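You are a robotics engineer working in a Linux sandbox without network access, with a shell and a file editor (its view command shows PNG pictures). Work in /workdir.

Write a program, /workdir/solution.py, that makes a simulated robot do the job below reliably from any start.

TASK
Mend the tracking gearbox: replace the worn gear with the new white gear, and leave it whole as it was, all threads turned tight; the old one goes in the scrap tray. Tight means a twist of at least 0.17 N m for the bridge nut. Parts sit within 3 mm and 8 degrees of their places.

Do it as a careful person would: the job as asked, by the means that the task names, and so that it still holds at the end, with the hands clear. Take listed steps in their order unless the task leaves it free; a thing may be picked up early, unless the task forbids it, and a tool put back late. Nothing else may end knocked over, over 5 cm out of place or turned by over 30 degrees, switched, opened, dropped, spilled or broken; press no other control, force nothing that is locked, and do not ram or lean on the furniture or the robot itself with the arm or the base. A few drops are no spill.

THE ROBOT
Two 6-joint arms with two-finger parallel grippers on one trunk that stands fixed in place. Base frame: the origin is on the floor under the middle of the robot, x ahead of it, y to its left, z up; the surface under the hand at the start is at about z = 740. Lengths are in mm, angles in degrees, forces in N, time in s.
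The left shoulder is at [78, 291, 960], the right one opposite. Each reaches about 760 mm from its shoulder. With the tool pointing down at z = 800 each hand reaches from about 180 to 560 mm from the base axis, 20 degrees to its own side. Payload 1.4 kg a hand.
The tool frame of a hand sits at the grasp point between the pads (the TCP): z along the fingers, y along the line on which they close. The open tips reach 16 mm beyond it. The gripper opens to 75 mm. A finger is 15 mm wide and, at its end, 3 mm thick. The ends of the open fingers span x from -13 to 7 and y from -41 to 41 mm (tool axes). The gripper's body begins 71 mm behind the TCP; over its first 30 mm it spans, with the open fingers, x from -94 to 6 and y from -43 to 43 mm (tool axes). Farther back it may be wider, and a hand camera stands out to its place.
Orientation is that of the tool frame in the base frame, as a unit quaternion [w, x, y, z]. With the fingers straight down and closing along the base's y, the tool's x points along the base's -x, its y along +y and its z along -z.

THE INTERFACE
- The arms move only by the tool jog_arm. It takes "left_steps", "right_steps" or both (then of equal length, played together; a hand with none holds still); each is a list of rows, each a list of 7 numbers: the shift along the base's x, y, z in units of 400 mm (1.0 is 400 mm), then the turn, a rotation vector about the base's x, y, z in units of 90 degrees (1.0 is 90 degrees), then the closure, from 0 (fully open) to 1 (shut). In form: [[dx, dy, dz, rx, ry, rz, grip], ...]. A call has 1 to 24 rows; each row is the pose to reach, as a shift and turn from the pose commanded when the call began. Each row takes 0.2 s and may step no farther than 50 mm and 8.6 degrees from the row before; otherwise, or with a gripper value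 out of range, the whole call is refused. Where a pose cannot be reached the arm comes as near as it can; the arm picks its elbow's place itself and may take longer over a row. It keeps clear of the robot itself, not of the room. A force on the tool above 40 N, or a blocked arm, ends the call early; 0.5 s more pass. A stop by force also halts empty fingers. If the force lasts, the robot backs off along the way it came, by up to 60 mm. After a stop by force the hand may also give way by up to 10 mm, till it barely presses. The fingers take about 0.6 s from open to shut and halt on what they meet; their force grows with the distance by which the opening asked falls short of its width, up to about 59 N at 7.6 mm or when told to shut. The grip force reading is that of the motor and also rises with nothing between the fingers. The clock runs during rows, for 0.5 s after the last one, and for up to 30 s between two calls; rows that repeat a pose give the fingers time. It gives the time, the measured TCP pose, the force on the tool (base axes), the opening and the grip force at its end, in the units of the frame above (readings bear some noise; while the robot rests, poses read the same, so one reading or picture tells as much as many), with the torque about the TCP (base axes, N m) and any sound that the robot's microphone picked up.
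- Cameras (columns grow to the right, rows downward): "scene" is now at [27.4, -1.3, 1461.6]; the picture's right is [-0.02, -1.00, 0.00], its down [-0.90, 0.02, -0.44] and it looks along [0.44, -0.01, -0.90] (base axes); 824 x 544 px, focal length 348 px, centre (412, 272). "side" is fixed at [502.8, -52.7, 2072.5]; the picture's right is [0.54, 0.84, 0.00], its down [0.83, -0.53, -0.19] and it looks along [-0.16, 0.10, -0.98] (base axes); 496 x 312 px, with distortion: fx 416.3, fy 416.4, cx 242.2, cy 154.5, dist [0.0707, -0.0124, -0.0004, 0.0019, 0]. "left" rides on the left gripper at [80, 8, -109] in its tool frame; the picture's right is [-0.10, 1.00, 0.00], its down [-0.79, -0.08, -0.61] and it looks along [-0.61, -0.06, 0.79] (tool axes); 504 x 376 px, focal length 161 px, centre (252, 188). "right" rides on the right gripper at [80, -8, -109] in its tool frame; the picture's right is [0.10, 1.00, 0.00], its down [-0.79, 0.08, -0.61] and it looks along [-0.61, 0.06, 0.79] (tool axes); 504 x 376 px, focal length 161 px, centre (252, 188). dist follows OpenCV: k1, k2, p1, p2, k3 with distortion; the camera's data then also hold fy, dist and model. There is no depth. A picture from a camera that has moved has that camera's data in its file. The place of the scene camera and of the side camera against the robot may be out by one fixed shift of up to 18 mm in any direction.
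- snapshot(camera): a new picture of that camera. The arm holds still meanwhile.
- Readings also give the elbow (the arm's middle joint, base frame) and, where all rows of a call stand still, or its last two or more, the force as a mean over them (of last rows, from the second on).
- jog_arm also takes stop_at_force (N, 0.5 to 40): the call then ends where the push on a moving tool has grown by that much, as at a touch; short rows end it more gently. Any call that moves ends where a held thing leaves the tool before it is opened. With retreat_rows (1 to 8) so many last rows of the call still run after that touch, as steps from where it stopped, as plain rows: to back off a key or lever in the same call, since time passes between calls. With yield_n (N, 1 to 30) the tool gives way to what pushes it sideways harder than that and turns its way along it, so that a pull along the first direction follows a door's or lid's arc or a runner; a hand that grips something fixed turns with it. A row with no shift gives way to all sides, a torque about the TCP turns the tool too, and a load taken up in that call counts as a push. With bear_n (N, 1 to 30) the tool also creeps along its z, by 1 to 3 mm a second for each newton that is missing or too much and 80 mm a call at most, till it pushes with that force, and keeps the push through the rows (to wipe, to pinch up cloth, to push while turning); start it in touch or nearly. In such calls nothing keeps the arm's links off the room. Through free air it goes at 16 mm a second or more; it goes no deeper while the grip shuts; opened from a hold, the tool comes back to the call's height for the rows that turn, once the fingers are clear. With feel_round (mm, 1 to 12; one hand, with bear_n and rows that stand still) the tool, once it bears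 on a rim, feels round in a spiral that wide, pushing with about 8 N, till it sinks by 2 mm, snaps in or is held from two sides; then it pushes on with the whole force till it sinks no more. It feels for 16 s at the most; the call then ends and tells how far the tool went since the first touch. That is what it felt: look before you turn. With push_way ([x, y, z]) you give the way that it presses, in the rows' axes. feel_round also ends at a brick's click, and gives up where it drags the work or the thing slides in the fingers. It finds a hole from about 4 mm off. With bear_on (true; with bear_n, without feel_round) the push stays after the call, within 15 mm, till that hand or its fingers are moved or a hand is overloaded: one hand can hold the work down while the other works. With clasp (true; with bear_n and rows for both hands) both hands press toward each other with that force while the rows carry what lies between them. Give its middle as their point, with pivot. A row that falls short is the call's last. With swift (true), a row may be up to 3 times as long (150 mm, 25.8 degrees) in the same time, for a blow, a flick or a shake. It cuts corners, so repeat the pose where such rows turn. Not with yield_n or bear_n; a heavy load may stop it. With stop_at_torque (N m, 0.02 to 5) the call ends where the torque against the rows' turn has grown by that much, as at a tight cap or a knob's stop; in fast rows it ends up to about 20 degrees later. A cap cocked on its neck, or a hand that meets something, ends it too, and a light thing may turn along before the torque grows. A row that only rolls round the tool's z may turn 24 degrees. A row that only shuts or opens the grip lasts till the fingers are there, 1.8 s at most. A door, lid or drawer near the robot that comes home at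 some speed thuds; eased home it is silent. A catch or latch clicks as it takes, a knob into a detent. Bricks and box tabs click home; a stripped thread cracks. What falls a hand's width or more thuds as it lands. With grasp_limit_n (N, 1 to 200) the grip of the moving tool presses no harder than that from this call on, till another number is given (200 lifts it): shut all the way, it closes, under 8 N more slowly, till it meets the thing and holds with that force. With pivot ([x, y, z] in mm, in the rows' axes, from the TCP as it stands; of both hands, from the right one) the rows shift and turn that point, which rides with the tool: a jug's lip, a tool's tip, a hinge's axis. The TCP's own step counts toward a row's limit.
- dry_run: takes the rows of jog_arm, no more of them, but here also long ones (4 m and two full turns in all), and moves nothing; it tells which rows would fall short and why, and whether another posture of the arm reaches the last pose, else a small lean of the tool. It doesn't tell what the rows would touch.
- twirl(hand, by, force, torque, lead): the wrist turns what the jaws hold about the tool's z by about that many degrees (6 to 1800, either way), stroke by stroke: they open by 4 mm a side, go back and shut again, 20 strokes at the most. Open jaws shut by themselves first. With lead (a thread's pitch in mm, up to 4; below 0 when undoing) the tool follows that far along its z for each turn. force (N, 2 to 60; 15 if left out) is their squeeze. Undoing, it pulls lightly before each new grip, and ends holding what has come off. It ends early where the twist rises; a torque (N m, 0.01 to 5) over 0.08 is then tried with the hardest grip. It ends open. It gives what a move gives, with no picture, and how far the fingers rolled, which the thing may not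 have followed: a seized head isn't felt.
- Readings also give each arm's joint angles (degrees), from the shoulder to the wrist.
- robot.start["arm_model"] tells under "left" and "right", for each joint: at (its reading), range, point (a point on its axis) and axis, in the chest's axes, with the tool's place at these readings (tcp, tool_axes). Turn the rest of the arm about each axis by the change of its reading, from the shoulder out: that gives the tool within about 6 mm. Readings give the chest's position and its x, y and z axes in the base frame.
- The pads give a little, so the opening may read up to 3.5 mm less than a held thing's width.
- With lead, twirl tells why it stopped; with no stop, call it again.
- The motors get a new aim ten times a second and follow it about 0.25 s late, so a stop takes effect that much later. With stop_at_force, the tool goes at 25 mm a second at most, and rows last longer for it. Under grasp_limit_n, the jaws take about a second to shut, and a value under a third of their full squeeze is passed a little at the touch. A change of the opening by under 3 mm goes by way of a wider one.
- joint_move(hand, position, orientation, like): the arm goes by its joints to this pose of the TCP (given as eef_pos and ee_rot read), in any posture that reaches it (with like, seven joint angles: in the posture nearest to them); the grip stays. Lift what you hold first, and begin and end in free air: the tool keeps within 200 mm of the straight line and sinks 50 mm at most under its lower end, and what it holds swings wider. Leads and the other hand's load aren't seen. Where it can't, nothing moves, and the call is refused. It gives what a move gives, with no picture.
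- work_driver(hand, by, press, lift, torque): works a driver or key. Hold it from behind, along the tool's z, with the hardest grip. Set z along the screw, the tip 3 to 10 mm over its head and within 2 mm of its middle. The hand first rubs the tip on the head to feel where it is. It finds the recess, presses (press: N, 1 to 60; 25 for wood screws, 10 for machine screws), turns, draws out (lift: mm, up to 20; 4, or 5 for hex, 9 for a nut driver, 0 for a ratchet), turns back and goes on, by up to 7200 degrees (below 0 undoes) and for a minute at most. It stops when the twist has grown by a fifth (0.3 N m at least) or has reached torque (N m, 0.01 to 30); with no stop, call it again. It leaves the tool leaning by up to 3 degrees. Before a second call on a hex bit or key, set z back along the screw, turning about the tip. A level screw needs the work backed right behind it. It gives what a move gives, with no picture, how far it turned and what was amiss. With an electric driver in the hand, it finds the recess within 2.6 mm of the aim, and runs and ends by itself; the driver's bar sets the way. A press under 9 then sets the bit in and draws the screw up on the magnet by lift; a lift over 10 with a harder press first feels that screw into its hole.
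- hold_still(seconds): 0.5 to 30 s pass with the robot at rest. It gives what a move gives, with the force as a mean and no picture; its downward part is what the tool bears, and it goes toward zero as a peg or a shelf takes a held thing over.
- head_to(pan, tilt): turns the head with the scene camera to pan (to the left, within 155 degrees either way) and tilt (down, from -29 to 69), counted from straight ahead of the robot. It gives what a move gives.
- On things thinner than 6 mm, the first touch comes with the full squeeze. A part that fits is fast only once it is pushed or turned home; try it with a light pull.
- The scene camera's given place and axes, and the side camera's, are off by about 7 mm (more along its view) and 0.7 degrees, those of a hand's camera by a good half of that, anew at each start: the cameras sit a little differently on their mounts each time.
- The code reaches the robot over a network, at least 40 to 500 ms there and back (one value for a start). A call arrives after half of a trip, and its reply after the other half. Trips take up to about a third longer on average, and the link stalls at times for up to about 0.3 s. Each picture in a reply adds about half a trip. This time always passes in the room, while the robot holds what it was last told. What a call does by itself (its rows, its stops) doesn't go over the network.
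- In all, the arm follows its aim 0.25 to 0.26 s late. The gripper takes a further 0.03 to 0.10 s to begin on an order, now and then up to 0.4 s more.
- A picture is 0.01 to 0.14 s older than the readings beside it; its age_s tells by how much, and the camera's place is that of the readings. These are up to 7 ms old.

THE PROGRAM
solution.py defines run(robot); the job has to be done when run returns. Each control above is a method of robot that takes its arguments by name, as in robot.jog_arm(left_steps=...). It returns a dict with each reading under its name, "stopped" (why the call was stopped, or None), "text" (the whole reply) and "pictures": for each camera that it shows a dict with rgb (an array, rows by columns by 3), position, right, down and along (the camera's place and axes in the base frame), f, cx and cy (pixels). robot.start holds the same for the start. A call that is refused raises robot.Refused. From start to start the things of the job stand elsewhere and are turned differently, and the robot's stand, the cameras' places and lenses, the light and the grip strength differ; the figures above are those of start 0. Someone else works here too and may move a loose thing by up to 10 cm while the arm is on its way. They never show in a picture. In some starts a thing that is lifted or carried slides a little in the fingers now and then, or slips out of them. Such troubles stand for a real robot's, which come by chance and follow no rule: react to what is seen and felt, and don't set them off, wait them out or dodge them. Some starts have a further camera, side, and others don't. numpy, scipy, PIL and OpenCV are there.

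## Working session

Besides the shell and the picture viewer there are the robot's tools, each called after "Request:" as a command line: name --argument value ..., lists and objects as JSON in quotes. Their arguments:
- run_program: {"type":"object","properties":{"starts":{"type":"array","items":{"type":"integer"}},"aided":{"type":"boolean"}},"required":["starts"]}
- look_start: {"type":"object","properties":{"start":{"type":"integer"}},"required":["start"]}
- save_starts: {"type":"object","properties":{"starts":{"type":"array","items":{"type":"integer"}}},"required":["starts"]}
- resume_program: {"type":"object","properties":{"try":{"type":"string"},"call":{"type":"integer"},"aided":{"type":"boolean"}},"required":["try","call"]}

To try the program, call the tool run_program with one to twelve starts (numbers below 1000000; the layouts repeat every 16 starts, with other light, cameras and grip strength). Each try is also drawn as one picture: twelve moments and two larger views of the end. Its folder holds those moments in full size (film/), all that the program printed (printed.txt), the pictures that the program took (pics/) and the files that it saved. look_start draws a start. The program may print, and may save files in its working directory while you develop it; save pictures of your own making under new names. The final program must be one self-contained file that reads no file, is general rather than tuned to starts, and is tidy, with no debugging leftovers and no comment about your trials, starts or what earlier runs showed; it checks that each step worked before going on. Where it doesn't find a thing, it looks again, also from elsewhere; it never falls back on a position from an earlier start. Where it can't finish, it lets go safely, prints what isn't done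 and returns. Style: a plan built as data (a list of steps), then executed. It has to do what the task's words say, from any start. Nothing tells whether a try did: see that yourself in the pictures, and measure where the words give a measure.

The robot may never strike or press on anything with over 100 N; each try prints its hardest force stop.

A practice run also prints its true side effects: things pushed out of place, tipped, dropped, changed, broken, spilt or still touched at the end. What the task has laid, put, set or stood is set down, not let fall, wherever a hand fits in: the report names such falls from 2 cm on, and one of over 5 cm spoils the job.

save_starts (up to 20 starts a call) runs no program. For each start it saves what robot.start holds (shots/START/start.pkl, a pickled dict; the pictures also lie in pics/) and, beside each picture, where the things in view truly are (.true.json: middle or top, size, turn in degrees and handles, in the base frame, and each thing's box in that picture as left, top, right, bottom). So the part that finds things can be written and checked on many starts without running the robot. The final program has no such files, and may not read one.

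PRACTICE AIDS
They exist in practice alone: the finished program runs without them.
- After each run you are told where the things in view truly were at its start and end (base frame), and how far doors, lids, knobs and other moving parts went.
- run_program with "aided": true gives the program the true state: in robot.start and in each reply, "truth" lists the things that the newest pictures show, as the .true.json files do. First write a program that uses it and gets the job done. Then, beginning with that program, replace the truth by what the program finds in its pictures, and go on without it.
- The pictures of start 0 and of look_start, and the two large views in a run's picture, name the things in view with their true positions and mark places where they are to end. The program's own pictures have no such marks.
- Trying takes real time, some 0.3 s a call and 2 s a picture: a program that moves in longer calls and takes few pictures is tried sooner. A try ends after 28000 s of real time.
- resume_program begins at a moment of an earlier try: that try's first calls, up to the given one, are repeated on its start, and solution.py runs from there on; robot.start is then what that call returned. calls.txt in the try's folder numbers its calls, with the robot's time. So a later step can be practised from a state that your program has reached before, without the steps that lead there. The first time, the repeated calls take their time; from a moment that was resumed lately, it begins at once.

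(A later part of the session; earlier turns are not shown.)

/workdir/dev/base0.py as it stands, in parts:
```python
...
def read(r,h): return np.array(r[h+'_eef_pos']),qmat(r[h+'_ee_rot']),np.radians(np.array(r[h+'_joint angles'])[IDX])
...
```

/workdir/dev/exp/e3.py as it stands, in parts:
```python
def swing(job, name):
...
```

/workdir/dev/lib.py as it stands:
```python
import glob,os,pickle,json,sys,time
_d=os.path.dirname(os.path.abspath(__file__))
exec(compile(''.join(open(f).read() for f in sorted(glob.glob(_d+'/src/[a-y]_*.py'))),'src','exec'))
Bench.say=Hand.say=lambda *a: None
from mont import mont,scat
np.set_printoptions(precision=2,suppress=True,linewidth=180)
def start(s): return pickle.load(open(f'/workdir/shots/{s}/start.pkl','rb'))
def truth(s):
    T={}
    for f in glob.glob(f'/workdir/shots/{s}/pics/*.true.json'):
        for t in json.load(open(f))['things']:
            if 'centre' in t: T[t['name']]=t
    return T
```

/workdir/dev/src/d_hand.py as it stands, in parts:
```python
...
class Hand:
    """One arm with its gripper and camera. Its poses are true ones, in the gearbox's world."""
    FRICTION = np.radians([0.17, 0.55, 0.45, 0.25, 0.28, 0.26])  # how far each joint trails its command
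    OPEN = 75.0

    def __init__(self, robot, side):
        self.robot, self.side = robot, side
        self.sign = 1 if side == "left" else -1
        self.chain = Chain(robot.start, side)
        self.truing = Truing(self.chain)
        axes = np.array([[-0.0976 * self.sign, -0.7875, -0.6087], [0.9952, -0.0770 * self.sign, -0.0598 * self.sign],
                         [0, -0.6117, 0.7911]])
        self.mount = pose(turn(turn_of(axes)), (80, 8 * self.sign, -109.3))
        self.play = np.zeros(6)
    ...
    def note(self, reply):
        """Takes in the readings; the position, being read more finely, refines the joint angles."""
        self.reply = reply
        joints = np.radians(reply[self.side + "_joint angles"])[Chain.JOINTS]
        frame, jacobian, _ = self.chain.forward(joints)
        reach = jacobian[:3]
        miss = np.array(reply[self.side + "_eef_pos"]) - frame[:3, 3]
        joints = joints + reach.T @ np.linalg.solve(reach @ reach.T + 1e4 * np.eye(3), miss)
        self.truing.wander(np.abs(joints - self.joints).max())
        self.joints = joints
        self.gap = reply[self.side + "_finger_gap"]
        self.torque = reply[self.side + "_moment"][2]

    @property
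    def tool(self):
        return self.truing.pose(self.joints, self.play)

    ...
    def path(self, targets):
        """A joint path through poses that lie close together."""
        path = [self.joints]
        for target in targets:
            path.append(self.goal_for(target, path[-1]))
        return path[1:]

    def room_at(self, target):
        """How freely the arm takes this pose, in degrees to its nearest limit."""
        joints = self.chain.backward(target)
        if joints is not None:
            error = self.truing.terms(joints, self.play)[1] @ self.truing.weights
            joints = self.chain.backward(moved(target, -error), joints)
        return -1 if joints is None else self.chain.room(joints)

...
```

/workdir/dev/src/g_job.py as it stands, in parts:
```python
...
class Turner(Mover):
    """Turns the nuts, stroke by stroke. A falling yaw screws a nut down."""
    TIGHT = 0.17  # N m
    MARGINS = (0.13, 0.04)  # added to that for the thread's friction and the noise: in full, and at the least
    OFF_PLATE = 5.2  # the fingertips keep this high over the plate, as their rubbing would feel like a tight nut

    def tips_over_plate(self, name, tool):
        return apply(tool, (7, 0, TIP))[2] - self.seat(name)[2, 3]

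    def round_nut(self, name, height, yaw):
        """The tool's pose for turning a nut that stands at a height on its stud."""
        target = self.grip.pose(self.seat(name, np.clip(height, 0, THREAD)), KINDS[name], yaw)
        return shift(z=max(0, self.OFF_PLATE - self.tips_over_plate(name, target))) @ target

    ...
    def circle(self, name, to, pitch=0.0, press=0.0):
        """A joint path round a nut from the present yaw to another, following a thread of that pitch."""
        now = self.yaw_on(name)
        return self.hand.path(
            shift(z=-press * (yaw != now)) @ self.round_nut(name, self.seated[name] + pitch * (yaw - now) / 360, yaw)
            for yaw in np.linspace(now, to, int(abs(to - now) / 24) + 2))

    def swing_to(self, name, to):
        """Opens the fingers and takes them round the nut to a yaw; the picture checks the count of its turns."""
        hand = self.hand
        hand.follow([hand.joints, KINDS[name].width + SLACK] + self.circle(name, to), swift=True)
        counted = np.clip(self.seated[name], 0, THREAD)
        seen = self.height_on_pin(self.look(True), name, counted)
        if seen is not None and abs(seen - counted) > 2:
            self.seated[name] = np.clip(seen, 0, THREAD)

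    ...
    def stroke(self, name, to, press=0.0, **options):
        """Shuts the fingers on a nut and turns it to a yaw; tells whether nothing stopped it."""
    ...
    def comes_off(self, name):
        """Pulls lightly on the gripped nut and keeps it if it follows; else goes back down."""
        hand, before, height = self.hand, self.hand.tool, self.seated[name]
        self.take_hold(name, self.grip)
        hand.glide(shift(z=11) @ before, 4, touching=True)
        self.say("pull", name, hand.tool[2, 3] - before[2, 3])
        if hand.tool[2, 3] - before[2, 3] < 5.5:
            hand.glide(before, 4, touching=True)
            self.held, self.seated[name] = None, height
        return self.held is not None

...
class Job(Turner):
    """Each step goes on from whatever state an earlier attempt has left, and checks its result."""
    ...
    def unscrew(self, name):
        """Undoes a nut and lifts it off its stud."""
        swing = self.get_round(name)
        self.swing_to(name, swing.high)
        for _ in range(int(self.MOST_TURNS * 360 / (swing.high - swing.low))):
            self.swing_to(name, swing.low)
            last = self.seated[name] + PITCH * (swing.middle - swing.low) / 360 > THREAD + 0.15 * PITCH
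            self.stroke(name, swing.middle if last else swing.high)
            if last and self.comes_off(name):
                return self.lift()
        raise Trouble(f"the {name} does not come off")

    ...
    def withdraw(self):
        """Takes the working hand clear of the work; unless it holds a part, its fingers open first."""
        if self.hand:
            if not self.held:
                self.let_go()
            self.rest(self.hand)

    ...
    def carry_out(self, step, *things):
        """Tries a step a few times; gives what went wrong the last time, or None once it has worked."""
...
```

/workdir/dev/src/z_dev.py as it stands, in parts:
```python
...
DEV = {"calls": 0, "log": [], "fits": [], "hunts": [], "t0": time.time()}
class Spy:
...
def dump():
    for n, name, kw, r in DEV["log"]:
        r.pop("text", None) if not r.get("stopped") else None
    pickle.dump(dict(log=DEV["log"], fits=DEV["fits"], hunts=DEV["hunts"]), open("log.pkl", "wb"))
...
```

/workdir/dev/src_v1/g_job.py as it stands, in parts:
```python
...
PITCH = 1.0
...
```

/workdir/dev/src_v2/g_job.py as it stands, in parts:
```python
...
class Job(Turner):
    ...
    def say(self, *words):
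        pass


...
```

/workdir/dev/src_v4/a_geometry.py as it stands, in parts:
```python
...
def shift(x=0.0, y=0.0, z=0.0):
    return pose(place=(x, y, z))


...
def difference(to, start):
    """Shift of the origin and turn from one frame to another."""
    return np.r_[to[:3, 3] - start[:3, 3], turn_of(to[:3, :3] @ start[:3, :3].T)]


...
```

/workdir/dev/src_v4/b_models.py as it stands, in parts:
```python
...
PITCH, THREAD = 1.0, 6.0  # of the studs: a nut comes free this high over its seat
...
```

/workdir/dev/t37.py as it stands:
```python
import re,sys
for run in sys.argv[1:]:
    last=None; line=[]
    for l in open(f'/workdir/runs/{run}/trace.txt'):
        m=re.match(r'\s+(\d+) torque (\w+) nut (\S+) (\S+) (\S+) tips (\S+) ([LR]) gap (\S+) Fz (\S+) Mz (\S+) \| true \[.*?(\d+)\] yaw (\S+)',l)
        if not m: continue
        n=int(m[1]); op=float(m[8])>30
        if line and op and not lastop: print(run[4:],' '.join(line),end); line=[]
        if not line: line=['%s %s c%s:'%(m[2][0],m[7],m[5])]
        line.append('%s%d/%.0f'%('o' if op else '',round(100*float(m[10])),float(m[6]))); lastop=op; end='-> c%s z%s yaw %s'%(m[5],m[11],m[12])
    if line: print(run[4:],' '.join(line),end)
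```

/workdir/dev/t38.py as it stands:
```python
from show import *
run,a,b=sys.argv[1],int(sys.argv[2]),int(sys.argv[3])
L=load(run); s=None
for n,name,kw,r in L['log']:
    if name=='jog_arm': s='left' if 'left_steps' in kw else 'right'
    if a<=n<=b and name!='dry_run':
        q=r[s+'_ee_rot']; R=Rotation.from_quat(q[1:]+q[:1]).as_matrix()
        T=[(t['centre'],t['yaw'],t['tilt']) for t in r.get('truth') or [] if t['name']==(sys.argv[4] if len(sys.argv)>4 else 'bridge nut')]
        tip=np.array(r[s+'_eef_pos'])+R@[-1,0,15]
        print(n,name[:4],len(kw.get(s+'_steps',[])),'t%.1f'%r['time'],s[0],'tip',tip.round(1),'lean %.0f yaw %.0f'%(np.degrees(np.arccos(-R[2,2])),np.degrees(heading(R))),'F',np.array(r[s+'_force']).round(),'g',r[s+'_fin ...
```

```bash
cd /workdir/dev; sed -i "s/if a<=n<=b and name!='dry_run':/if a<=n<=b and name not in ('dry_run','snapshot'):/" t38.py; python3 t38.py 018_start27 94 114 | cut -c1-260; python3 show.py 018_start27 103 108 113 -n -s 1.2 -c 3
```

```text
94 jog_ 8 t140.5 r tip [532.  -31.7 847.5] lean 28 yaw -259 F [-12.  -4.  -0.] g 23.8 [ 26.  58.  46.  63.  65. -74.] [([525.0, 165.0, 833.0], -90.0, 0), ([525.0, -45.0, 838.0], -76.0, 0)] 
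95 jog_ 9 t143.2 r tip [523.3 -31.9 843. ] lean 25 yaw -39 F [-3. -2. -1.] g 37.8 [ 33.  58.  46.  64. 112.  71.] [([525.0, 165.0, 833.0], -90.0, 0), ([525.0, -45.0, 838.0], -76.0, 0)] 
96 hold 0 t144.2 r tip [523.5 -31.3 843.6] lean 25 yaw -39 F [-8. -5. -1.] g 37.8 [ 33.  58.  46.  64. 112.  71.] [([525.0, 165.0, 833.0], -90.0, 0), ([525.0, -45.0, 838.0], -76.0, 0)] 
97 hold 0 t145.3 r tip [523.5 -31.2 843.6] lean 25 yaw -39 F [-7. -6. -2.] g 37.8 [ 33.  58.  46.  64. 112.  71.] [([525.0, 165.0, 833.0], -90.0, 0), ([525.0, -45.0, 838.0], -76.0, 0)] 
99 jog_ 8 t147.9 r tip [534.3 -30.3 853.9] lean 28 yaw -260 F [-11.  -3.   0.] g 23.8 [ 26.  58.  46.  63.  65. -73.] [([525.0, 165.0, 833.0], -90.0, 0), ([525.0, -45.0, 839.0], 62.0, 0)] 
100 jog_ 9 t150.5 r tip [523.3 -31.1 843.2] lean 25 yaw -39 F [ 2.  1. -2.] g 37.8 [ 33.  58.  46.  64. 112.  71.] [([525.0, 165.0, 833.0], -90.0, 0), ([526.0, -45.0, 839.0], 63.0, 0)] 
101 hold 0 t151.5 r tip [524.7 -30.1 845.1] lean 25 yaw -39 F [-5. -3. -1.] g 37.8 [ 33.  58.  46.  64. 112.  71.] [([525.0, 165.0, 833.0], -90.0, 0), ([526.0, -45.0, 839.0], 63.0, 0)] 
102 hold 0 t152.6 r tip [524.7 -30.1 845.1] lean 25 yaw -39 F [-5. -5. -1.] g 37.8 [ 33.  58.  46.  64. 112.  71.] [([525.0, 165.0, 833.0], -90.0, 0), ([526.0, -45.0, 839.0], 63.0, 0)] 
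104 jog_ 8 t155.2 r tip [532.9 -30.7 852.8] lean 28 yaw -260 F [-11.  -3.   0.] g 23.4 [ 26.  57.  46.  63.  65. -73.] [([525.0, 165.0, 833.0], -90.0, 0), ([526.0, -45.0, 839.0], -157.0, 0)] 
105 jog_ 9 t157.9 r tip [522.1 -33.4 840.9] lean 24 yaw -39 F [-4. -3. -1.] g 37.4 [ 33.  59.  45.  65. 112.  71.] [([525.0, 165.0, 833.0], -90.0, 0), ([526.0, -45.0, 839.0], -157.0, 0)] 
106 hold 0 t159.0 r tip [523.  -32.3 842.6] lean 24 yaw -39 F [-7. -6. -3.] g 37.4 [ 33.  59.  45.  65. 111.  71.] [([525.0, 165.0, 833.0], -90.0, 0), ([526.0, -45.0, 839.0], -157.0, 0)] 
107 hold 0 t160.0 r tip [523.1 -32.2 842.7] lean 24 yaw -39 F [-7. -6. -2.] g 37.4 [ 33.  59.  45.  65. 111.  71.] [([525.0, 165.0, 833.0], -90.0, 0), ([526.0, -45.0, 839.0], -157.0, 0)] 
109 jog_ 8 t162.6 r tip [534.1 -28.9 853. ] lean 28 yaw -259 F [-10.  -3.   0.] g 23.8 [ 26.  58.  45.  63.  65. -74.] [([525.0, 165.0, 833.0], -90.0, 0), ([525.0, -45.0, 840.0], -16.0, 1)] 
110 jog_ 9 t165.3 r tip [522.8 -31.7 842.2] lean 24 yaw -39 F [-12.  -9.  -2.] g 37.8 [ 33.  58.  46.  64. 112.  71.] [([525.0, 165.0, 833.0], -90.0, 0), ([546.0, -49.0, 787.0], -132.0, 180)] 
111 hold 0 t166.4 r tip [523.7 -31.1 844.2] lean 25 yaw -39 F [-5. -4. -2.] g 37.8 [ 33.  58.  46.  65. 112.  71.] [([525.0, 165.0, 833.0], -90.0, 0), ([546.0, -49.0, 787.0], -132.0, 180)] 
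112 hold 0 t167.4 r tip [523.7 -31.  844.2] lean 25 yaw -39 F [-5. -4. -2.] g 37.8 [ 33.  58.  46.  65. 112.  71.] [([525.0, 165.0, 833.0], -90.0, 0), ([546.0, -49.0, 787.0], -132.0, 180)] 
114 jog_ 5 t169.6 r tip [529.1 -32.8 849.7] lean 29 yaw 31 F [8. 4. 1.] g 4.9 [29. 45. 71. 35. 89. -1.] [([525.0, 165.0, 833.0], -90.0, 0), ([546.0, -49.0, 787.0], -132.0, 180)] usage: show.py [-h] [-s S] [-c C] [-g] [-n] [--crop CROP CROP CROP CROP]
               run [pics ...]
show.py: error: argument -s: invalid int value: '1.2'
```

View /workdir/pics/z.png

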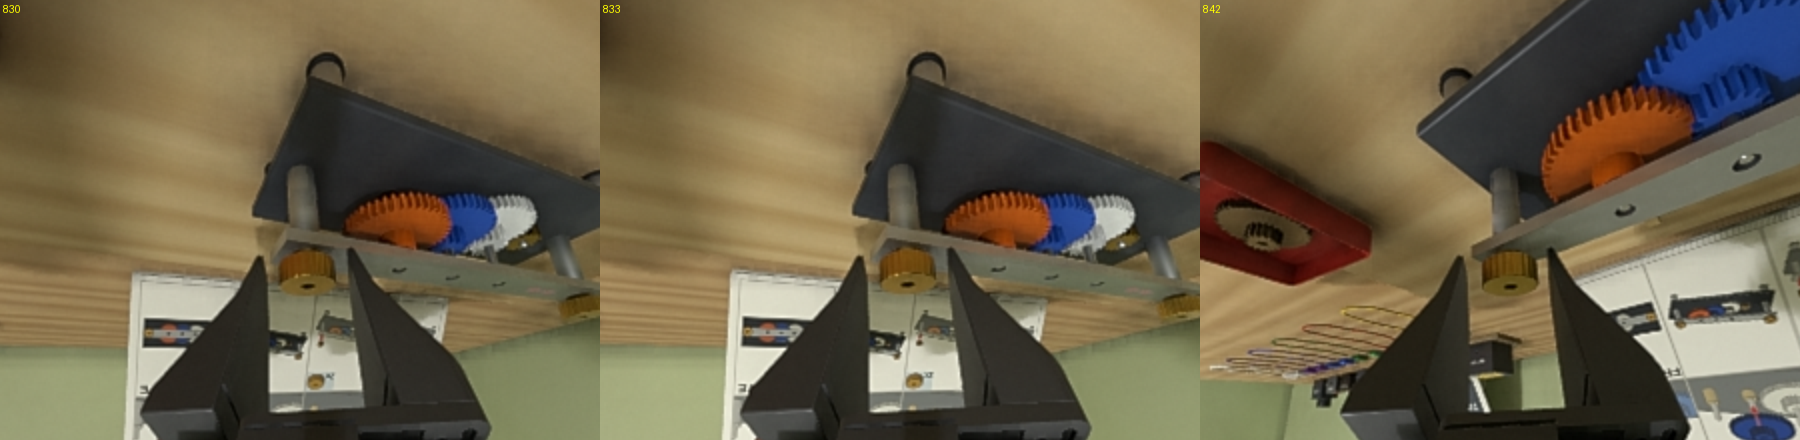

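```bash
cd /workdir/runs; grep -h " pull " 01[3-8]_start*/trace.txt | awk '{print $5,"Fz",$10}' | sort -n | tr '\n' ';'; echo; grep -B3 -A3 " pull " 013_start20/trace.txt | cut -c1-170 | head -40; echo; grep -h "stroke" 016_start*/trace.txt 018_start*/trace.txt | awk '{for(i=1;i<=NF;i++) if($i=="tilt") print $(i+1)}' | sort -n | uniq -c
```

```text
3.43 Fz -3;4.14 Fz -2;4.43 Fz -3;4.62 Fz -3;4.74 Fz -4;4.81 Fz -3;5.12 Fz -3;5.12 Fz -3;5.22 Fz -3;5.57 Fz -2;5.67 Fz -2;5.78 Fz -3;5.86 Fz -2;6.02 Fz -1;6.08 Fz -2;6.67 Fz -3;7.09 Fz -2;7.17 Fz -2;7.34 Fz -3;7.47 Fz -3;7.65 Fz -3;8.32 Fz -1;8.64 Fz -2;8.86 Fz -4;9.02 Fz -3;9.05 Fz -4;9.24 Fz -3;9.31 Fz -3;9.31 Fz -4;9.38 Fz -2;9.4 Fz -3;9.47 Fz -2;9.48 Fz -2;9.5 Fz -2;9.7 Fz -2;9.7 Fz -3;9.71 Fz -2;9.88 Fz -2;9.88 Fz -2;9.89 Fz -3;9.96 Fz -1;10.08 Fz -1;10.31 Fz -2;10.47 Fz -3;10.64 Fz -2;10.71 Fz -2;10.77 Fz -3;10.94 Fz -3;11.19 Fz -1;11.28 Fz -2;11.3 Fz -2;12.15 Fz -1;12.18 Fz -2;12.48 Fz -2;12.7 Fz -2;12.73 Fz -2;13.02 Fz -1;13.04 Fz -2;13.24 Fz -2;13.53 Fz -1;13.56 Fz -1;13.77 Fz -1;13.79 Fz -1;13.85 Fz -1;14.39 Fz -1;14.89 Fz -2;15.38 Fz -2;16.02 Fz -2;16.39 Fz -0;16.75 Fz -2;16.82 Fz -2;16.86 Fz -4;18.46 Fz -2;18.85 Fz -1;19.07 Fz -1;19.19 Fz -1;20.07 Fz -2;20.49 Fz -1;20.63 Fz -2;20.71 Fz 0;22.07 Fz -1;22.29 Fz -2;22.36 Fz -1;
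  100 true  217 0.8 [ 0.1 -0.4  0.3  0.  -0.  -0. ] L gap 37.6 Fz -1 Mz 0.06 | chassis moved [0. 0. 0.] yaw 0 tilt 0
  100 on pin right nut 1.0 [ 0.2 -0.   5.7  0.   0.   0. ] L gap 37.6 Fz -1 Mz 0.06 | true [   0 -105   90] yaw -23 tilt 0 err [-0.   0.   0.4] mytilt 0.0
  101 stroke right nut 6.43 True L gap 23.7 Fz -0 Mz -0.06 | true [   0 -105   91] yaw 60 tilt 1 err [-0.   0.  -0.6] mytilt 0.0
  102 pull right nut 7.09 L gap 23.7 Fz -2 Mz 0.01 | true [  -1 -104   96] yaw 60 tilt 1 err [1.  0.4 1.5] mytilt 0.8
  105 hold right nut 1.0 [ 0.1 -0.   0.  -0.   0.   0. ] 1.0 [ 0.7 -0.  -0.7 -0.   1.1  0. ] L gap 23.7 Fz -3 Mz 0.01 | true [  -2 -103  123] yaw 60 tilt 1 err [1.  0.8 1
  105 true  250 0.92 [-0.9 -0.4 -0.9  0.1  0.  -0.1] L gap 23.7 Fz -3 Mz 0.01 | chassis moved [0. 0. 0.] yaw 0 tilt 0
  110 hold right nut 0.7 [ 0.1 -0.  -0.1 -0.  -0.1  0. ] 0.7 [ 0.2 -0.  -0.6 -0.  -1.   0. ] L gap 23.7 Fz 2 Mz 0.00 | true [-82 102  37] yaw 80 tilt 0 err [-0.6 -0.4  0.

    866 0
    164 1
      6 2
      1 180
```

```bash
cd /workdir/runs; for s in 19 20 26 43; do echo == $s; grep -v " true  \| home " 018_start$s/trace.txt | grep -B5 -A5 TROUBLE | cut -c1-190 | tail -n 24; done
```

```text
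== 19
--
  616 confirm left nut True 0.72 L gap 37.0 Fz 1 Mz -0.03 | true [-46 180   7] yaw 60 tilt 0 err [0.5 2.3 0.3] mytilt 0.0
  616 reach left nut [  2.1   2.4 -38.7  -0.3   0.4   0.1] L gap 37.0 Fz 1 Mz -0.03 | true [-46 180   7] yaw 60 tilt 0 err [0.5 2.3 0.3] mytilt 0.0
  621 confirm left nut True 0.72 L gap 37.0 Fz 2 Mz -0.01 | true [-46 180   7] yaw 60 tilt 0 err [0.3 1.5 0.4] mytilt 0.0
  621 reach left nut [-0.8 -0.5 -1.6  0.1  0.1  0.3] L gap 37.0 Fz 2 Mz -0.01 | true [-46 180   7] yaw 60 tilt 0 err [0.3 1.5 0.4] mytilt 0.0
   NOTE 623 stopped in row 16 (left hand): the held thing left the tool; the commanded pose is now the measured one
TROUBLE 624 Trouble('the left nut is not between the fingers')
MARK trouble: call 624, sim 933 s, real 1785 s
  631 review  347 0.91 [ 1.3 -0.3  0.   0.   0.   0.2] L gap 14.1 Fz 1 Mz -0.04 | chassis moved [1. 0. 0.] yaw 0 tilt 0
  635 hunt left nut span 400 score 1.45 rival 1.40 | true [-52 145   7] yaw -75 tilt 180 err [-4.5  2.4  5.4] mytilt 90.0
  639 hunt left nut span 70 score 1.46 rival 1.34 | true [-52 145   7] yaw -75 tilt 180 err [-0.1  1.3  0.4] mytilt 180.0
  644 hunt left nut span 70 score 1.49 rival 1.33 | true [-52 145   7] yaw -75 tilt 180 err [ 0.5 -0.1  5.3] mytilt 90.0
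--
  694 reach left nut [ 0.2  0.1 -0.9 -0.1  0.1  0. ] L gap 38.0 Fz 2 Mz -0.03 | true [-52 145   7] yaw -75 tilt 180 err [ 2.7 -0.5  0. ] mytilt 180.0
  699 hold left nut 0.95 [-0.3 -0.1 -0.  -0.   0.   0. ] 0.0 [ 0.  -0.  -0.5 -0.   0.8  0. ] L gap 23.5 Fz -1 Mz 0.01 | true [-53 144 129] yaw -75 tilt 180 err [ 3.4 -0.3 -0. ] mytilt 179.9
  702 hold left nut 0.95 [-0.  -0.1 -0.1 -0.  -0.   0. ] 0.0 [ 0.8 -0.1 -1.7 -0.  -0.7  0. ] L gap 23.5 Fz 1 Mz -0.05 | true [-105  173   46] yaw -11 tilt 91 err [-1.1  0.9 -3.4] mytilt 90.7
  703 down left nut 0.27 L gap 23.5 Fz 2 Mz 0.03 | true [-106  172   16] yaw -11 tilt 90 err [-0.8  0.7 -3.4] mytilt 90.1
  707 confirm left nut False 0.0 L gap 37.6 Fz -1 Mz 0.02 | true [-97 192   7] yaw -84 tilt 0 err [ -9.8 -19.3   5.3] mytilt 90.1
TROUBLE 707 Trouble('the left nut is not where it was')
MARK trouble: call 707, sim 1074 s, real 1981 s
  712 review  347 0.91 [ 1.3 -0.3  0.   0.   0.   0.2] L gap 51.7 Fz 1 Mz 0.02 | chassis moved [1. 0. 0.] yaw 0 tilt 0
  716 hunt left nut span 400 score 1.54 rival 1.39 | true [-97 192   7] yaw -84 tilt 0 err [-2.   0.5  5.4] mytilt 90.1
  719 hunt left nut span 70 score 1.48 rival 1.46 | true [-97 192   7] yaw -84 tilt 0 err [0.3 1.7 0.3] mytilt 0.0
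  724 hunt left nut span 70 score 1.47 rival 1.45 | true [-97 192   7] yaw -84 tilt 0 err [0.8 1.2 0.5] mytilt 0.0
== 20
  575 torque left nut 22.0 24.32 -0.04 tips 5.81 L gap 23.4 Fz 2 Mz 0.32 | true [  2 105  84] yaw -58 tilt 0 err [-2.   0.   0.4] mytilt 0.0
  576 torque left nut 18.0 20.68 -0.05 tips 5.74 L gap 23.4 Fz -0 Mz 0.43 | true [  2 105  84] yaw -61 tilt 0 err [-2.   0.   0.4] mytilt 0.0
  579 on pin left nut 0.84 [-0.   0.  -0.7 -0.   0.  -0. ] L gap 37.4 Fz 0 Mz 0.02 | true [  2 105  84] yaw -62 tilt 0 err [-2.   0.   0.4] mytilt 0.0
MARK 13 screw the left nut tight: call 582, sim 933 s, real 1865 s
  585 confirm right nut False 0.0 L gap 37.4 Fz 2 Mz 0.03 | true [-100   45    7] yaw 89 tilt 0 err [19.7 55.   0.4] mytilt 0.0
TROUBLE 585 Trouble('the right nut is not where it was')
MARK trouble: call 585, sim 938 s, real 1874 s
  591 review  405 0.94 [ 0.7  0.3  0.2  0.1  0.  -0.4] L gap 51.4 Fz 2 Mz -0.01 | chassis moved [0. 0. 0.] yaw -1 tilt 0
  595 hunt right nut span 400 score 1.43 rival 1.40 | true [-100   45    7] yaw 89 tilt 0 err [ 0.6 -3.7  0.5] mytilt 180.0
  599 hunt right nut span 70 score 1.45 rival 1.32 | true [-100   45    7] yaw 89 tilt 0 err [ 1.2 -3.2  0.8] mytilt 180.0
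  599 relay right nut left -130 179.96 90.0 L gap 75.0 Fz 1 Mz -0.04 | true [-100   45    7] yaw 89 tilt 0 err [ 1.2 -3.2  0.8] mytilt 180.0
== 26
  328 slide white gear 10.0 10.26 [-0.  -0.2  0.2 -0.  -0.3 -0.1] L gap 17.3 Fz 0 Mz 0.04 | true [ 1 24 52] yaw 13 tilt 0 err [-1.   0.3  0.3] mytilt 0.2
  329 slide white gear -3.0 -0.09 [-0.7 -0.9  2.9 -0.3 -0.4 -0.2] L gap 17.3 Fz 3 Mz -0.04 | true [ 0 23 42] yaw 13 tilt 1 err [-0.7  0.5 -0.1] mytilt 0.3
  334 on pin white gear 0.87 [ 0.  -0.3  0.4  0.1  0.1  0. ] L gap 31.6 Fz -2 Mz 0.01 | true [ 0 23 42] yaw 13 tilt 0 err [-0.  1.  0.] mytilt 0.0
MARK 8 fit the white gear: call 334, sim 645 s, real 1125 s
  341 confirm blue gear False 0.0 R gap 31.3 Fz 1 Mz 0.04 | true [ -95 -214    9] yaw -81 tilt 0 err [-1.5 52.6 -0. ] mytilt 0.2
TROUBLE 341 Trouble('the blue gear is not where it was')
MARK trouble: call 341, sim 659 s, real 1142 s
  347 review  351 0.87 [ 1.1 -0.5 -0.  -0.1 -0.   0.4] L gap 31.6 Fz 0 Mz -0.05 | chassis moved [1. 0. 0.] yaw 1 tilt 0
  350 hunt blue gear span 400 score 1.77 rival 1.66 | true [ -95 -214    9] yaw -81 tilt 0 err [-3.2  1.3  0. ] mytilt 0.1
  353 hunt blue gear span 70 score 1.71 rival 1.26 | true [ -95 -214    9] yaw -81 tilt 0 err [-3.1  0.  -0. ] mytilt 0.3
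  358 confirm blue gear True 0.87 R gap 32.0 Fz 1 Mz 0.05 | true [ -95 -214    9] yaw -81 tilt 0 err [-2.4  0.9 -0.1] mytilt 0.3
== 43
  398 reach white gear [-1.5 -1.7 -1.7  3.2 -0.7  0.4] R gap 31.2 Fz 3 Mz 0.06 | true [-134 -131    8] yaw -90 tilt 20 err [ 1.7  1.8 -1.4] mytilt 17.1
  409 confirm white gear True 0.84 R gap 31.2 Fz 3 Mz 0.03 | true [-136 -131    8] yaw -89 tilt 18 err [ 0.4  1.  -1.3] mytilt 15.9
  409 reach white gear [-5.3 -3.3 -1.1 -0.6  1.5  0.1] R gap 31.2 Fz 3 Mz 0.03 | true [-136 -131    8] yaw -89 tilt 18 err [ 0.4  1.  -1.3] mytilt 15.9
  417 confirm white gear True 0.87 R gap 31.2 Fz 3 Mz 0.04 | true [-138 -132    7] yaw -90 tilt 17 err [ 0.3  1.3 -0.7] mytilt 14.6
  417 reach white gear [-2.7 -1.   0.  -0.8  1.5  0.1] R gap 31.2 Fz 3 Mz 0.04 | true [-138 -132    7] yaw -90 tilt 17 err [ 0.3  1.3 -0.7] mytilt 14.6
TROUBLE 419 Trouble('the fingers do not get round the white gear')
MARK trouble: call 419, sim 610 s, real 1167 s
  426 review  432 0.92 [ 0.8  0.1 -0.   0.   0.  -0.1] L gap 31.5 Fz 1 Mz 0.01 | chassis moved [1. 0. 0.] yaw 0 tilt 0
  426 relay white gear left 10 14.64 0.0 L gap 31.5 Fz 1 Mz 0.01 | true [-138 -132    7] yaw -90 tilt 17 err [ 0.3  1.3 -0.7] mytilt 14.6
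  429 confirm white gear True 0.92 L gap 31.5 Fz 2 Mz 0.03 | true [-138 -132    7] yaw -90 tilt 17 err [ 4.1 -1.5  0.4] mytilt 12.9
  429 reach white gear [  3.3  -2.3 -38.1   4.4   2.4   0.2] L gap 31.5 Fz 2 Mz 0.03 | true [-138 -132    7] yaw -90 tilt 17 err [ 4.1 -1.5  0.4] mytilt 12.9
```

```bash
cd /workdir/dev; python3 - <<'EOF'
p='src/d_hand.py'; s=open(p).read()
s=s.replace('''    OPEN = 75.0

    def __init__(self, robot, side):''','''    PACE = np.radians([3, 1.5, 3, 5, 9, 14])  # how far each may move in a row without swinging past
    OPEN = 75.0

    def __init__(self, robot, side):''')
s=s.replace('''        self.torque = reply[self.side + "_moment"][2]
''','''        self.torque, self.load = reply[self.side + "_moment"][2], -reply[self.side + "_force"][2]
''')
s=s.replace('''    def room_at(self, target):''','''    def paced(self, path):
        """The joint path in rows that start and stop gently, at a speed which the arm follows closely."""
        times = np.r_[0, np.cumsum(np.abs(np.diff(path, axis=0) / self.PACE).max(1))]
        share = np.linspace(0, 1, int(times[-1]) + 3)
        moments = times[-1] * (share - 0.11 * np.sin(2 * np.pi * share))
        return list(np.transpose([np.interp(moments, times, angles) for angles in np.transpose(path)]))

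    def room_at(self, target):''')
open(p,'w').write(s)
p='src/g_job.py'; s=open(p).read()
s=s.replace('''        return self.hand.path(
            shift(z=-press * (yaw != now)) @ self.round_nut(name, self.seated[name] + pitch * (yaw - now) / 360, yaw)
            for yaw in np.linspace(now, to, int(abs(to - now) / 24) + 2))
''','''        return self.hand.paced(self.hand.path(
            shift(z=-press * (yaw != now)) @ self.round_nut(name, self.seated[name] + pitch * (yaw - now) / 360, yaw)
            for yaw in np.linspace(now, to, int(abs(to - now) / 10) + 2)))
''')
s=s.replace('''        if hand.tool[2, 3] - before[2, 3] < 5.5:
''','''        if hand.tool[2, 3] - before[2, 3] < 2.5 or hand.load > self.HEAVY:
''')
s=s.replace('''    OFF_PLATE = 5.2 ''','''    HEAVY = 7.0  # N: a pull like this is lifting the gearbox, not just a nut
    OFF_PLATE = 5.2 ''')
s=s.replace('''        """Undoes a nut and lifts it off its stud."""''','''        """Undoes a nut and lifts it off its stud, in the same grip in which it comes free."""''')
s=s.replace('''            last = self.seated[name] + PITCH * (swing.middle - swing.low) / 360 > THREAD + 0.15 * PITCH
            self.stroke(name, swing.middle if last else swing.high)
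''','''            free_at = swing.low + 360 * (THREAD - self.seated[name]) / PITCH
            last = free_at < swing.low + 30
            self.stroke(name, min(swing.high, max(swing.middle, free_at + 55) if last else free_at - 20))
''')
s=s.replace('''        for _ in range(int(self.MOST_TURNS * 360 / (swing.high - swing.low))):
            self.swing_to(name, swing.low)''','''        for _ in range(int(self.MOST_TURNS * 360 / (swing.high - swing.low))):
            self.swing_to(name, swing.low)''')
s=s.replace('''        counted = np.clip(self.seated[name], 0, THREAD)
        seen =''','''        self.say("swung", name, "tips", self.tips_over_plate(name, hand.tool), difference(hand.tool, self.round_nut(name, self.seated[name], to)))
        counted = np.clip(self.seated[name], 0, THREAD)
        seen =''')
open(p,'w').write(s)
EOF
cat > exp/unscrew.py <<'EOF'
import traceback
def main(robot):
    job = Job(robot)
    job.carry_out(Job.survey); job.carry_out(Job.keep_spot, "plate")
    print("RESULT", job.carry_out(Job.take_off, "right nut")); job.say("MARK", None, 0, "off")
    print("RESULT", job.carry_out(Job.screw_down, "right nut")); job.say("MARK", None, 0, "on")
    job.withdraw()
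def run(robot):
    out = sys.stdout; sys.stdout = open("trace.txt", "w", buffering=1)
    try: main(Spy(robot))
    except Exception: traceback.print_exc(file=sys.stdout)
    finally:
        dump(); sys.stdout = out
        print(open("trace.txt").read().strip().split("\n")[-1][:100], DEV.get("troubles"))
EOF
./build.sh exp/unscrew.py
python3 show.py 018_start20 595 599 -n -s 2 -c 2
```

```text
[5, 8, 11, 14, 17, 23, 26, 30, 35, 40, 45, 50, 55, 60, 64, 68, 73, 78, 82, 87, 92, 96, 101, 106, 111, 114, 117, 121, 125, 130, 134, 138, 143, 147, 151, 155, 160, 164, 169, 173, 178, 181, 186, 190, 201, 207, 212, 217, 220, 227, 233, 237, 243, 246, 249, 256, 261, 266, 269, 273, 280, 283, 291, 296, 299, 304, 308, 311, 315, 325, 328, 331, 335, 338, 341, 350, 353, 358, 362, 365, 368, 379, 382, 385, 389, 394, 397, 414, 417, 423, 427, 431, 434, 444, 447, 455, 459, 463, 468, 473, 478, 483, 487, 492, 496, 520, 525, 530, 534, 537, 559, 563, 579, 585, 591, 595, 599, 604, 611, 614, 618, 622, 627, 630, 633, 638, 646, 650, 653, 658, 661, 664, 669, 674, 678, 681, 685, 696, 699, 702, 706, 710, 715, 720, 724, 729, 734, 738, 742, 746, 750, 754, 759, 763, 767, 770, 791, 794, 814, 825, 829, 833, 837]
595 dark 264 0.89
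599 dark 33 0.5
```

Request:
run_program --starts '[27,19,36,48]' --aided true

```text
start 27: the program ran to its end; ended at 599 s after 275 calls; force stops 0; side effects: none; picture: runs/019_start27/film.png
truly, at the start (base frame, mm): white gear middle [392.0, -71.0, 757.0], turned -90.0 degrees; blue gear middle [525.0, 46.0, 800.0], turned -86.0 degrees; orange gear middle [525.0, 9.0, 809.0], turned -86.0 degrees; bridge plate middle [525.0, 60.0, 823.0], turned -90.0 degrees; bridge nut middle [525.0, 165.0, 833.0], turned -90.0 degrees; bridge nut middle [525.0, -45.0, 833.0], turned -90.0 degrees; worn gear middle [525.0, 84.0, 791.0], turned -86.0 degrees; scrap tray top [545.0, -153.0, 753.0], turned 148.0 degrees; gearbox chassis middle [525.0, 60.0, 794.0], turned -90.0 degrees; scrap tray middle [545.0, -153.0, 761.0], turned 148.0 degrees; gearbox board middle [555.0, 60.0, 749.0], turned -90.0 degrees
truly, at the end (base frame, mm): white gear middle [392.0, -71.0, 757.0], turned -90.0 degrees; blue gear middle [524.0, 46.0, 800.0], turned -86.0 degrees; orange gear middle [524.0, 9.0, 809.0], turned -86.0 degrees; bridge plate middle [524.0, 59.0, 823.0], turned -91.0 degrees; bridge nut middle [525.0, 164.0, 833.0], turned -90.0 degrees; bridge nut middle [524.0, -46.0, 833.0], turned -56.0 degrees; worn gear middle [524.0, 83.0, 791.0], turned -86.0 degrees; scrap tray top [545.0, -153.0, 753.0], turned 148.0 degrees; scrap tray middle [545.0, -153.0, 761.0], turned 148.0 degrees; gearbox chassis middle [524.0, 59.0, 794.0], turned -90.0 degrees
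MARK 0 on: call 271, sim 592 s, real 888 s None

start 19: the program ran to its end; ended at 732 s after 333 calls; force stops 0; side effects: none; picture: runs/019_start19/film.png
truly, at the start (base frame, mm): white gear middle [390.0, 133.0, 757.0], turned 74.0 degrees; blue gear middle [525.0, 96.0, 800.0], turned -86.0 degrees; orange gear middle [525.0, 59.0, 809.0], turned -86.0 degrees; bridge plate middle [525.0, 110.0, 823.0], turned -90.0 degrees; bridge nut middle [525.0, 215.0, 833.0], turned -90.0 degrees; bridge nut middle [525.0, 5.0, 833.0], turned -90.0 degrees; worn gear middle [525.0, 134.0, 791.0], turned -86.0 degrees; scrap tray top [478.0, -175.0, 753.0], turned -97.0 degrees; gearbox chassis middle [525.0, 110.0, 794.0], turned -90.0 degrees; scrap tray middle [478.0, -175.0, 761.0], turned -97.0 degrees; gearbox board middle [555.0, 110.0, 749.0], turned -90.0 degrees
truly, at the end (base frame, mm): white gear middle [390.0, 133.0, 757.0], turned 74.0 degrees; blue gear middle [524.0, 96.0, 800.0], turned -87.0 degrees; orange gear middle [524.0, 58.0, 809.0], turned -86.0 degrees; bridge plate middle [524.0, 109.0, 823.0], turned -91.0 degrees; bridge nut middle [525.0, 214.0, 833.0], turned -90.0 degrees; bridge nut middle [523.0, 4.0, 833.0], turned -125.0 degrees; worn gear middle [524.0, 133.0, 791.0], turned -87.0 degrees; scrap tray top [478.0, -175.0, 753.0], turned -97.0 degrees; scrap tray middle [478.0, -175.0, 761.0], turned -97.0 degrees; gearbox chassis middle [524.0, 109.0, 794.0], turned -91.0 degrees; gearbox board middle [555.0, 110.0, 749.0], turned -90.0 degrees
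MARK 0 on: call 330, sim 726 s, real 1144 s None

start 36: the program ran to its end; ended at 498 s after 252 calls; force stops 0; side effects: none; picture: runs/019_start36/film.png
truly, at the start (base frame, mm): white gear middle [354.0, 167.0, 758.0], turned 148.0 degrees; blue gear middle [475.0, 96.0, 800.0], turned -86.0 degrees; orange gear middle [475.0, 59.0, 809.0], turned -86.0 degrees; bridge plate middle [475.0, 110.0, 823.0], turned -90.0 degrees; bridge nut middle [475.0, 215.0, 833.0], turned -90.0 degrees; bridge nut middle [475.0, 5.0, 833.0], turned -90.0 degrees; worn gear middle [475.0, 134.0, 791.0], turned -86.0 degrees; scrap tray top [530.0, -120.0, 753.0], turned -90.0 degrees; gearbox chassis middle [475.0, 110.0, 794.0], turned -90.0 degrees; gearbox board middle [505.0, 110.0, 749.0], turned -90.0 degrees; scrap tray middle [530.0, -120.0, 761.0], turned -90.0 degrees
truly, at the end (base frame, mm): white gear middle [354.0, 167.0, 758.0], turned 148.0 degrees; blue gear middle [475.0, 96.0, 800.0], turned -86.0 degrees; orange gear middle [475.0, 59.0, 809.0], turned -86.0 degrees; bridge plate middle [475.0, 110.0, 823.0], turned -90.0 degrees; bridge nut middle [475.0, 215.0, 833.0], turned -90.0 degrees; bridge nut middle [475.0, 5.0, 833.0], turned -95.0 degrees; worn gear middle [475.0, 134.0, 791.0], turned -86.0 degrees; scrap tray top [530.0, -120.0, 753.0], turned -90.0 degrees; gearbox chassis middle [475.0, 110.0, 794.0], turned -90.0 degrees; gearbox board middle [505.0, 110.0, 749.0], turned -90.0 degrees; scrap tray middle [530.0, -120.0, 761.0], turned -90.0 degrees
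MARK 0 on: call 248, sim 492 s, real 727 s None

start 48: the program ran to its end; ended at 444 s after 249 calls; force stops 0; side effects: none; picture: runs/019_start48/film.png
truly, at the start (base frame, mm): white gear middle [291.0, -122.0, 758.0], turned 78.0 degrees; blue gear middle [375.0, 97.0, 800.0], turned -86.0 degrees; orange gear middle [375.0, 59.0, 809.0], turned -86.0 degrees; bridge plate middle [375.0, 110.0, 823.0], turned -90.0 degrees; bridge nut middle [375.0, 215.0, 833.0], turned -90.0 degrees; bridge nut middle [375.0, 5.0, 833.0], turned -90.0 degrees; worn gear middle [375.0, 134.0, 791.0], turned -86.0 degrees; scrap tray top [430.0, -120.0, 753.0], turned -90.0 degrees; gearbox chassis middle [375.0, 110.0, 794.0], turned -90.0 degrees; scrap tray middle [430.0, -120.0, 761.0], turned -90.0 degrees; gearbox board middle [405.0, 110.0, 749.0], turned -90.0 degrees; gearbox leaflet middle [685.0, 118.0, 873.0], turned -89.0 degrees
truly, at the end (base frame, mm): white gear middle [291.0, -122.0, 758.0], turned 78.0 degrees; blue gear middle [378.0, 96.0, 800.0], turned -85.0 degrees; orange gear middle [378.0, 59.0, 809.0], turned -85.0 degrees; bridge plate middle [377.0, 110.0, 823.0], turned -89.0 degrees; bridge nut middle [376.0, 215.0, 833.0], turned -89.0 degrees; bridge nut middle [379.0, 5.0, 833.0], turned 14.0 degrees; worn gear middle [377.0, 134.0, 791.0], turned -85.0 degrees; scrap tray top [430.0, -120.0, 753.0], turned -90.0 degrees; gearbox chassis middle [377.0, 110.0, 794.0], turned -89.0 degrees; scrap tray middle [430.0, -120.0, 761.0], turned -90.0 degrees; gearbox board middle [405.0, 110.0, 749.0], turned -90.0 degrees; yellow lead middle [563.0, -348.0, 743.0]; red lead middle [563.0, -473.0, 743.0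]
MARK 0 on: call 244, sim 437 s, real 649 s None
```

View /workdir/pics/z.png

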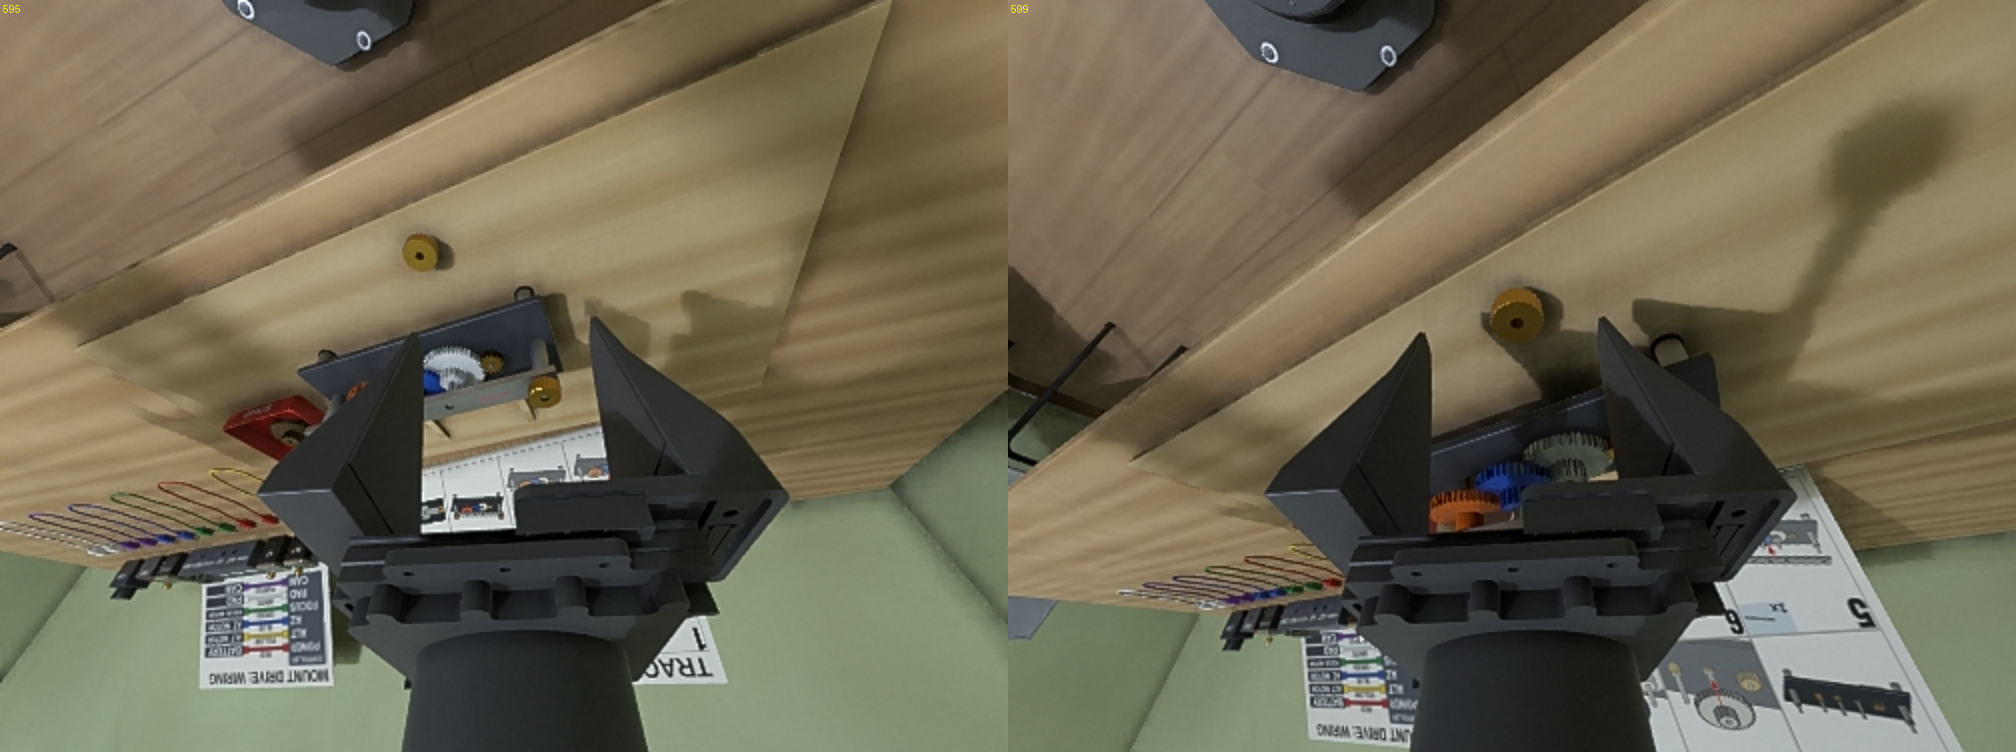

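```bash
cd /workdir/runs; for s in 27 19 36 48; do echo == $s; grep " swung \| stroke \| pull " 019_start$s/trace.txt | awk '{ if($2=="swung") printf "w%.0f ", $6; else if($2=="stroke") printf "s%.2f%s/%.0f ", $5, ($6=="True"?"":"!"), $8; else printf "PULL %.1f ", $5 }'; echo; done; cd ../dev; python3 t37.py 019_start{27,19,36,48}
```

```text
== 27
w6 w6 s0.39/5 w5 s0.78/6 w5 s1.16/5 w5 s1.55/3 w5 s1.94/6 w5 s2.33/5 w5 s2.71/6 w5 s3.10/5 w5 s3.49/5 w6 s3.88/5 w6 s4.27/4 w7 s4.66/7 w7 s5.04/8 w8 s5.43/8 w8 s5.82/8 w8 s5.94/7 w8 s6.15/7 PULL 3.4 w11 w10 s5.61/9 w10 s5.22/2 w9 s4.84/1 w8 s4.45/3 w7 s4.06/2 w7 s3.68/3 w7 s3.29/5 w6 s2.90/5 w5 s2.52/3 w5 s2.13/2 w6 s1.74/4 w5 s1.35/3 w5 s0.97/1 w5 s0.58/2 w5 s0.40/5 w6 w-2 w11 w5 w6 
== 19
w4 w5 s0.33/5 w6 s0.66/6 w5 s0.99/5 w6 s1.33/6 w5 s1.66/5 w5 s1.99/5 w6 s2.32/6 w5 s2.65/5 w5 s2.98/4 w5 s3.32/7 w5 s3.65/4 w5 s3.98/4 w5 s4.31/6 w6 s4.64/6 w6 s4.97/6 w7 s5.30/6 w6 s5.63/6 w7 s5.94/7 w8 s6.15/8 PULL 0.6 w8 s6.32/8 PULL 1.5 w8 s6.48/8 PULL 1.6 w8 s6.65/8 PULL 3.3 w11 w10 s5.67/6 w9 s5.34/7 w8 s5.00/6 w8 s4.67/4 w7 s4.34/6 w7 s4.01/6 w6 s3.68/2 w6 s3.63!/1 w8 w12 s3.01/10 w10 s2.68/3 w9 s2.35/2 w7 s2.02/7 w7 s1.69/2 w7 s1.36/1 w6 s1.03/5 w5 s0.69/3 w6 s0.40/5 w6 w6 w11 w6 w8 
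== 36
w7 w6 s0.47/6 w6 s0.95/6 w6 s1.42/3 w6 s1.89/5 w6 s2.36/2 w4 s2.84/6 w7 s3.31/7 w6 s3.78/6 w7 s4.25/7 w6 s4.72/6 w8 s5.20/8 w8 s5.67/7 w9 s5.94/8 w9 s6.18/9 PULL 4.6 w12 w11 s5.56/9 w11 s5.11/3 w9 s4.67/8 w8 s4.22/8 w8 s3.78/7 w8 s3.34/6 w6 s2.89/6 w6 s2.45/4 w6 s2.01/3 w5 s1.56/4 w6 s1.12/6 w5 s0.68/5 w5 s0.40/5 w5 w0 w11 w3 w5 
== 48
w1 w5 s0.55/6 w5 s1.11/6 w4 s1.66/5 w5 s2.21/5 w4 s2.77/5 w5 s3.32/6 w6 s3.88/7 w7 s4.43/8 w8 s4.98/9 w8 s5.54/10 w9 s5.94/10 w9 s6.22/9 PULL 10.9 w8 w9 s5.45/8 w9 s4.89/11 w9 s4.34/8 w6 s3.78/6 w5 s3.23/7 w6 s2.68/6 w5 s2.12/6 w6 s1.57/5 w5 s1.01/7 w6 s0.46/5 w5 s0.40/5 w5 w8 w4 w8 w6 
start27 r R c0.4: o4/2 o4/4 8/4 9/4 8/4 10/4 6/4 7/4 6/4 4/4 7/4 8/4 4/4 3/4 2/3 -> c0.08 z85 yaw -4
start27 r R c0.06: o3/1 o4/7 o0/5 4/5 3/5 6/5 16/5 20/5 22/5 29/5 33/5 40/5 -> c-0.08 z84 yaw -56
start19 r L c3.63: o2/-1 o4/3 5/4 10/4 9/4 9/3 8/4 8/3 8/3 7/3 10/4 7/3 6/3 -> c3.37 z88 yaw 21
start19 r L c0.4: o7/-1 o4/4 8/4 6/4 10/4 7/4 9/4 10/3 8/3 9/3 7/3 6/3 6/3 -> c0.14 z85 yaw -70
start19 r L c0.11: o8/1 o2/7 3/6 13/6 11/6 14/6 20/6 21/6 30/6 29/6 29/6 46/6 -> c-0.04 z84 yaw -125
start36 r L c0.4: o4/1 o5/4 6/4 9/4 5/4 3/4 7/4 7/4 8/4 6/4 10/5 7/4 8/4 7/4 3/4 -> c0.08 z85 yaw -48
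start36 r L c0.06: o4/4 o2/5 7/5 6/5 13/5 12/4 17/5 19/5 21/5 30/5 36/5 38/5 -> c-0.08 z84 yaw -95
start48 r R c0.4: o1/5 o2/8 o5/4 7/5 3/4 5/5 8/4 4/4 9/4 6/4 8/4 4/4 12/5 8/5 10/4 4/4 -> c0.08 z84 yaw 59
start48 r R c0.05: o4/8 o1/6 6/6 12/6 13/5 12/6 13/6 17/5 19/6 27/6 27/5 38/6 38/5 -> c-0.07 z84 yaw 14
```

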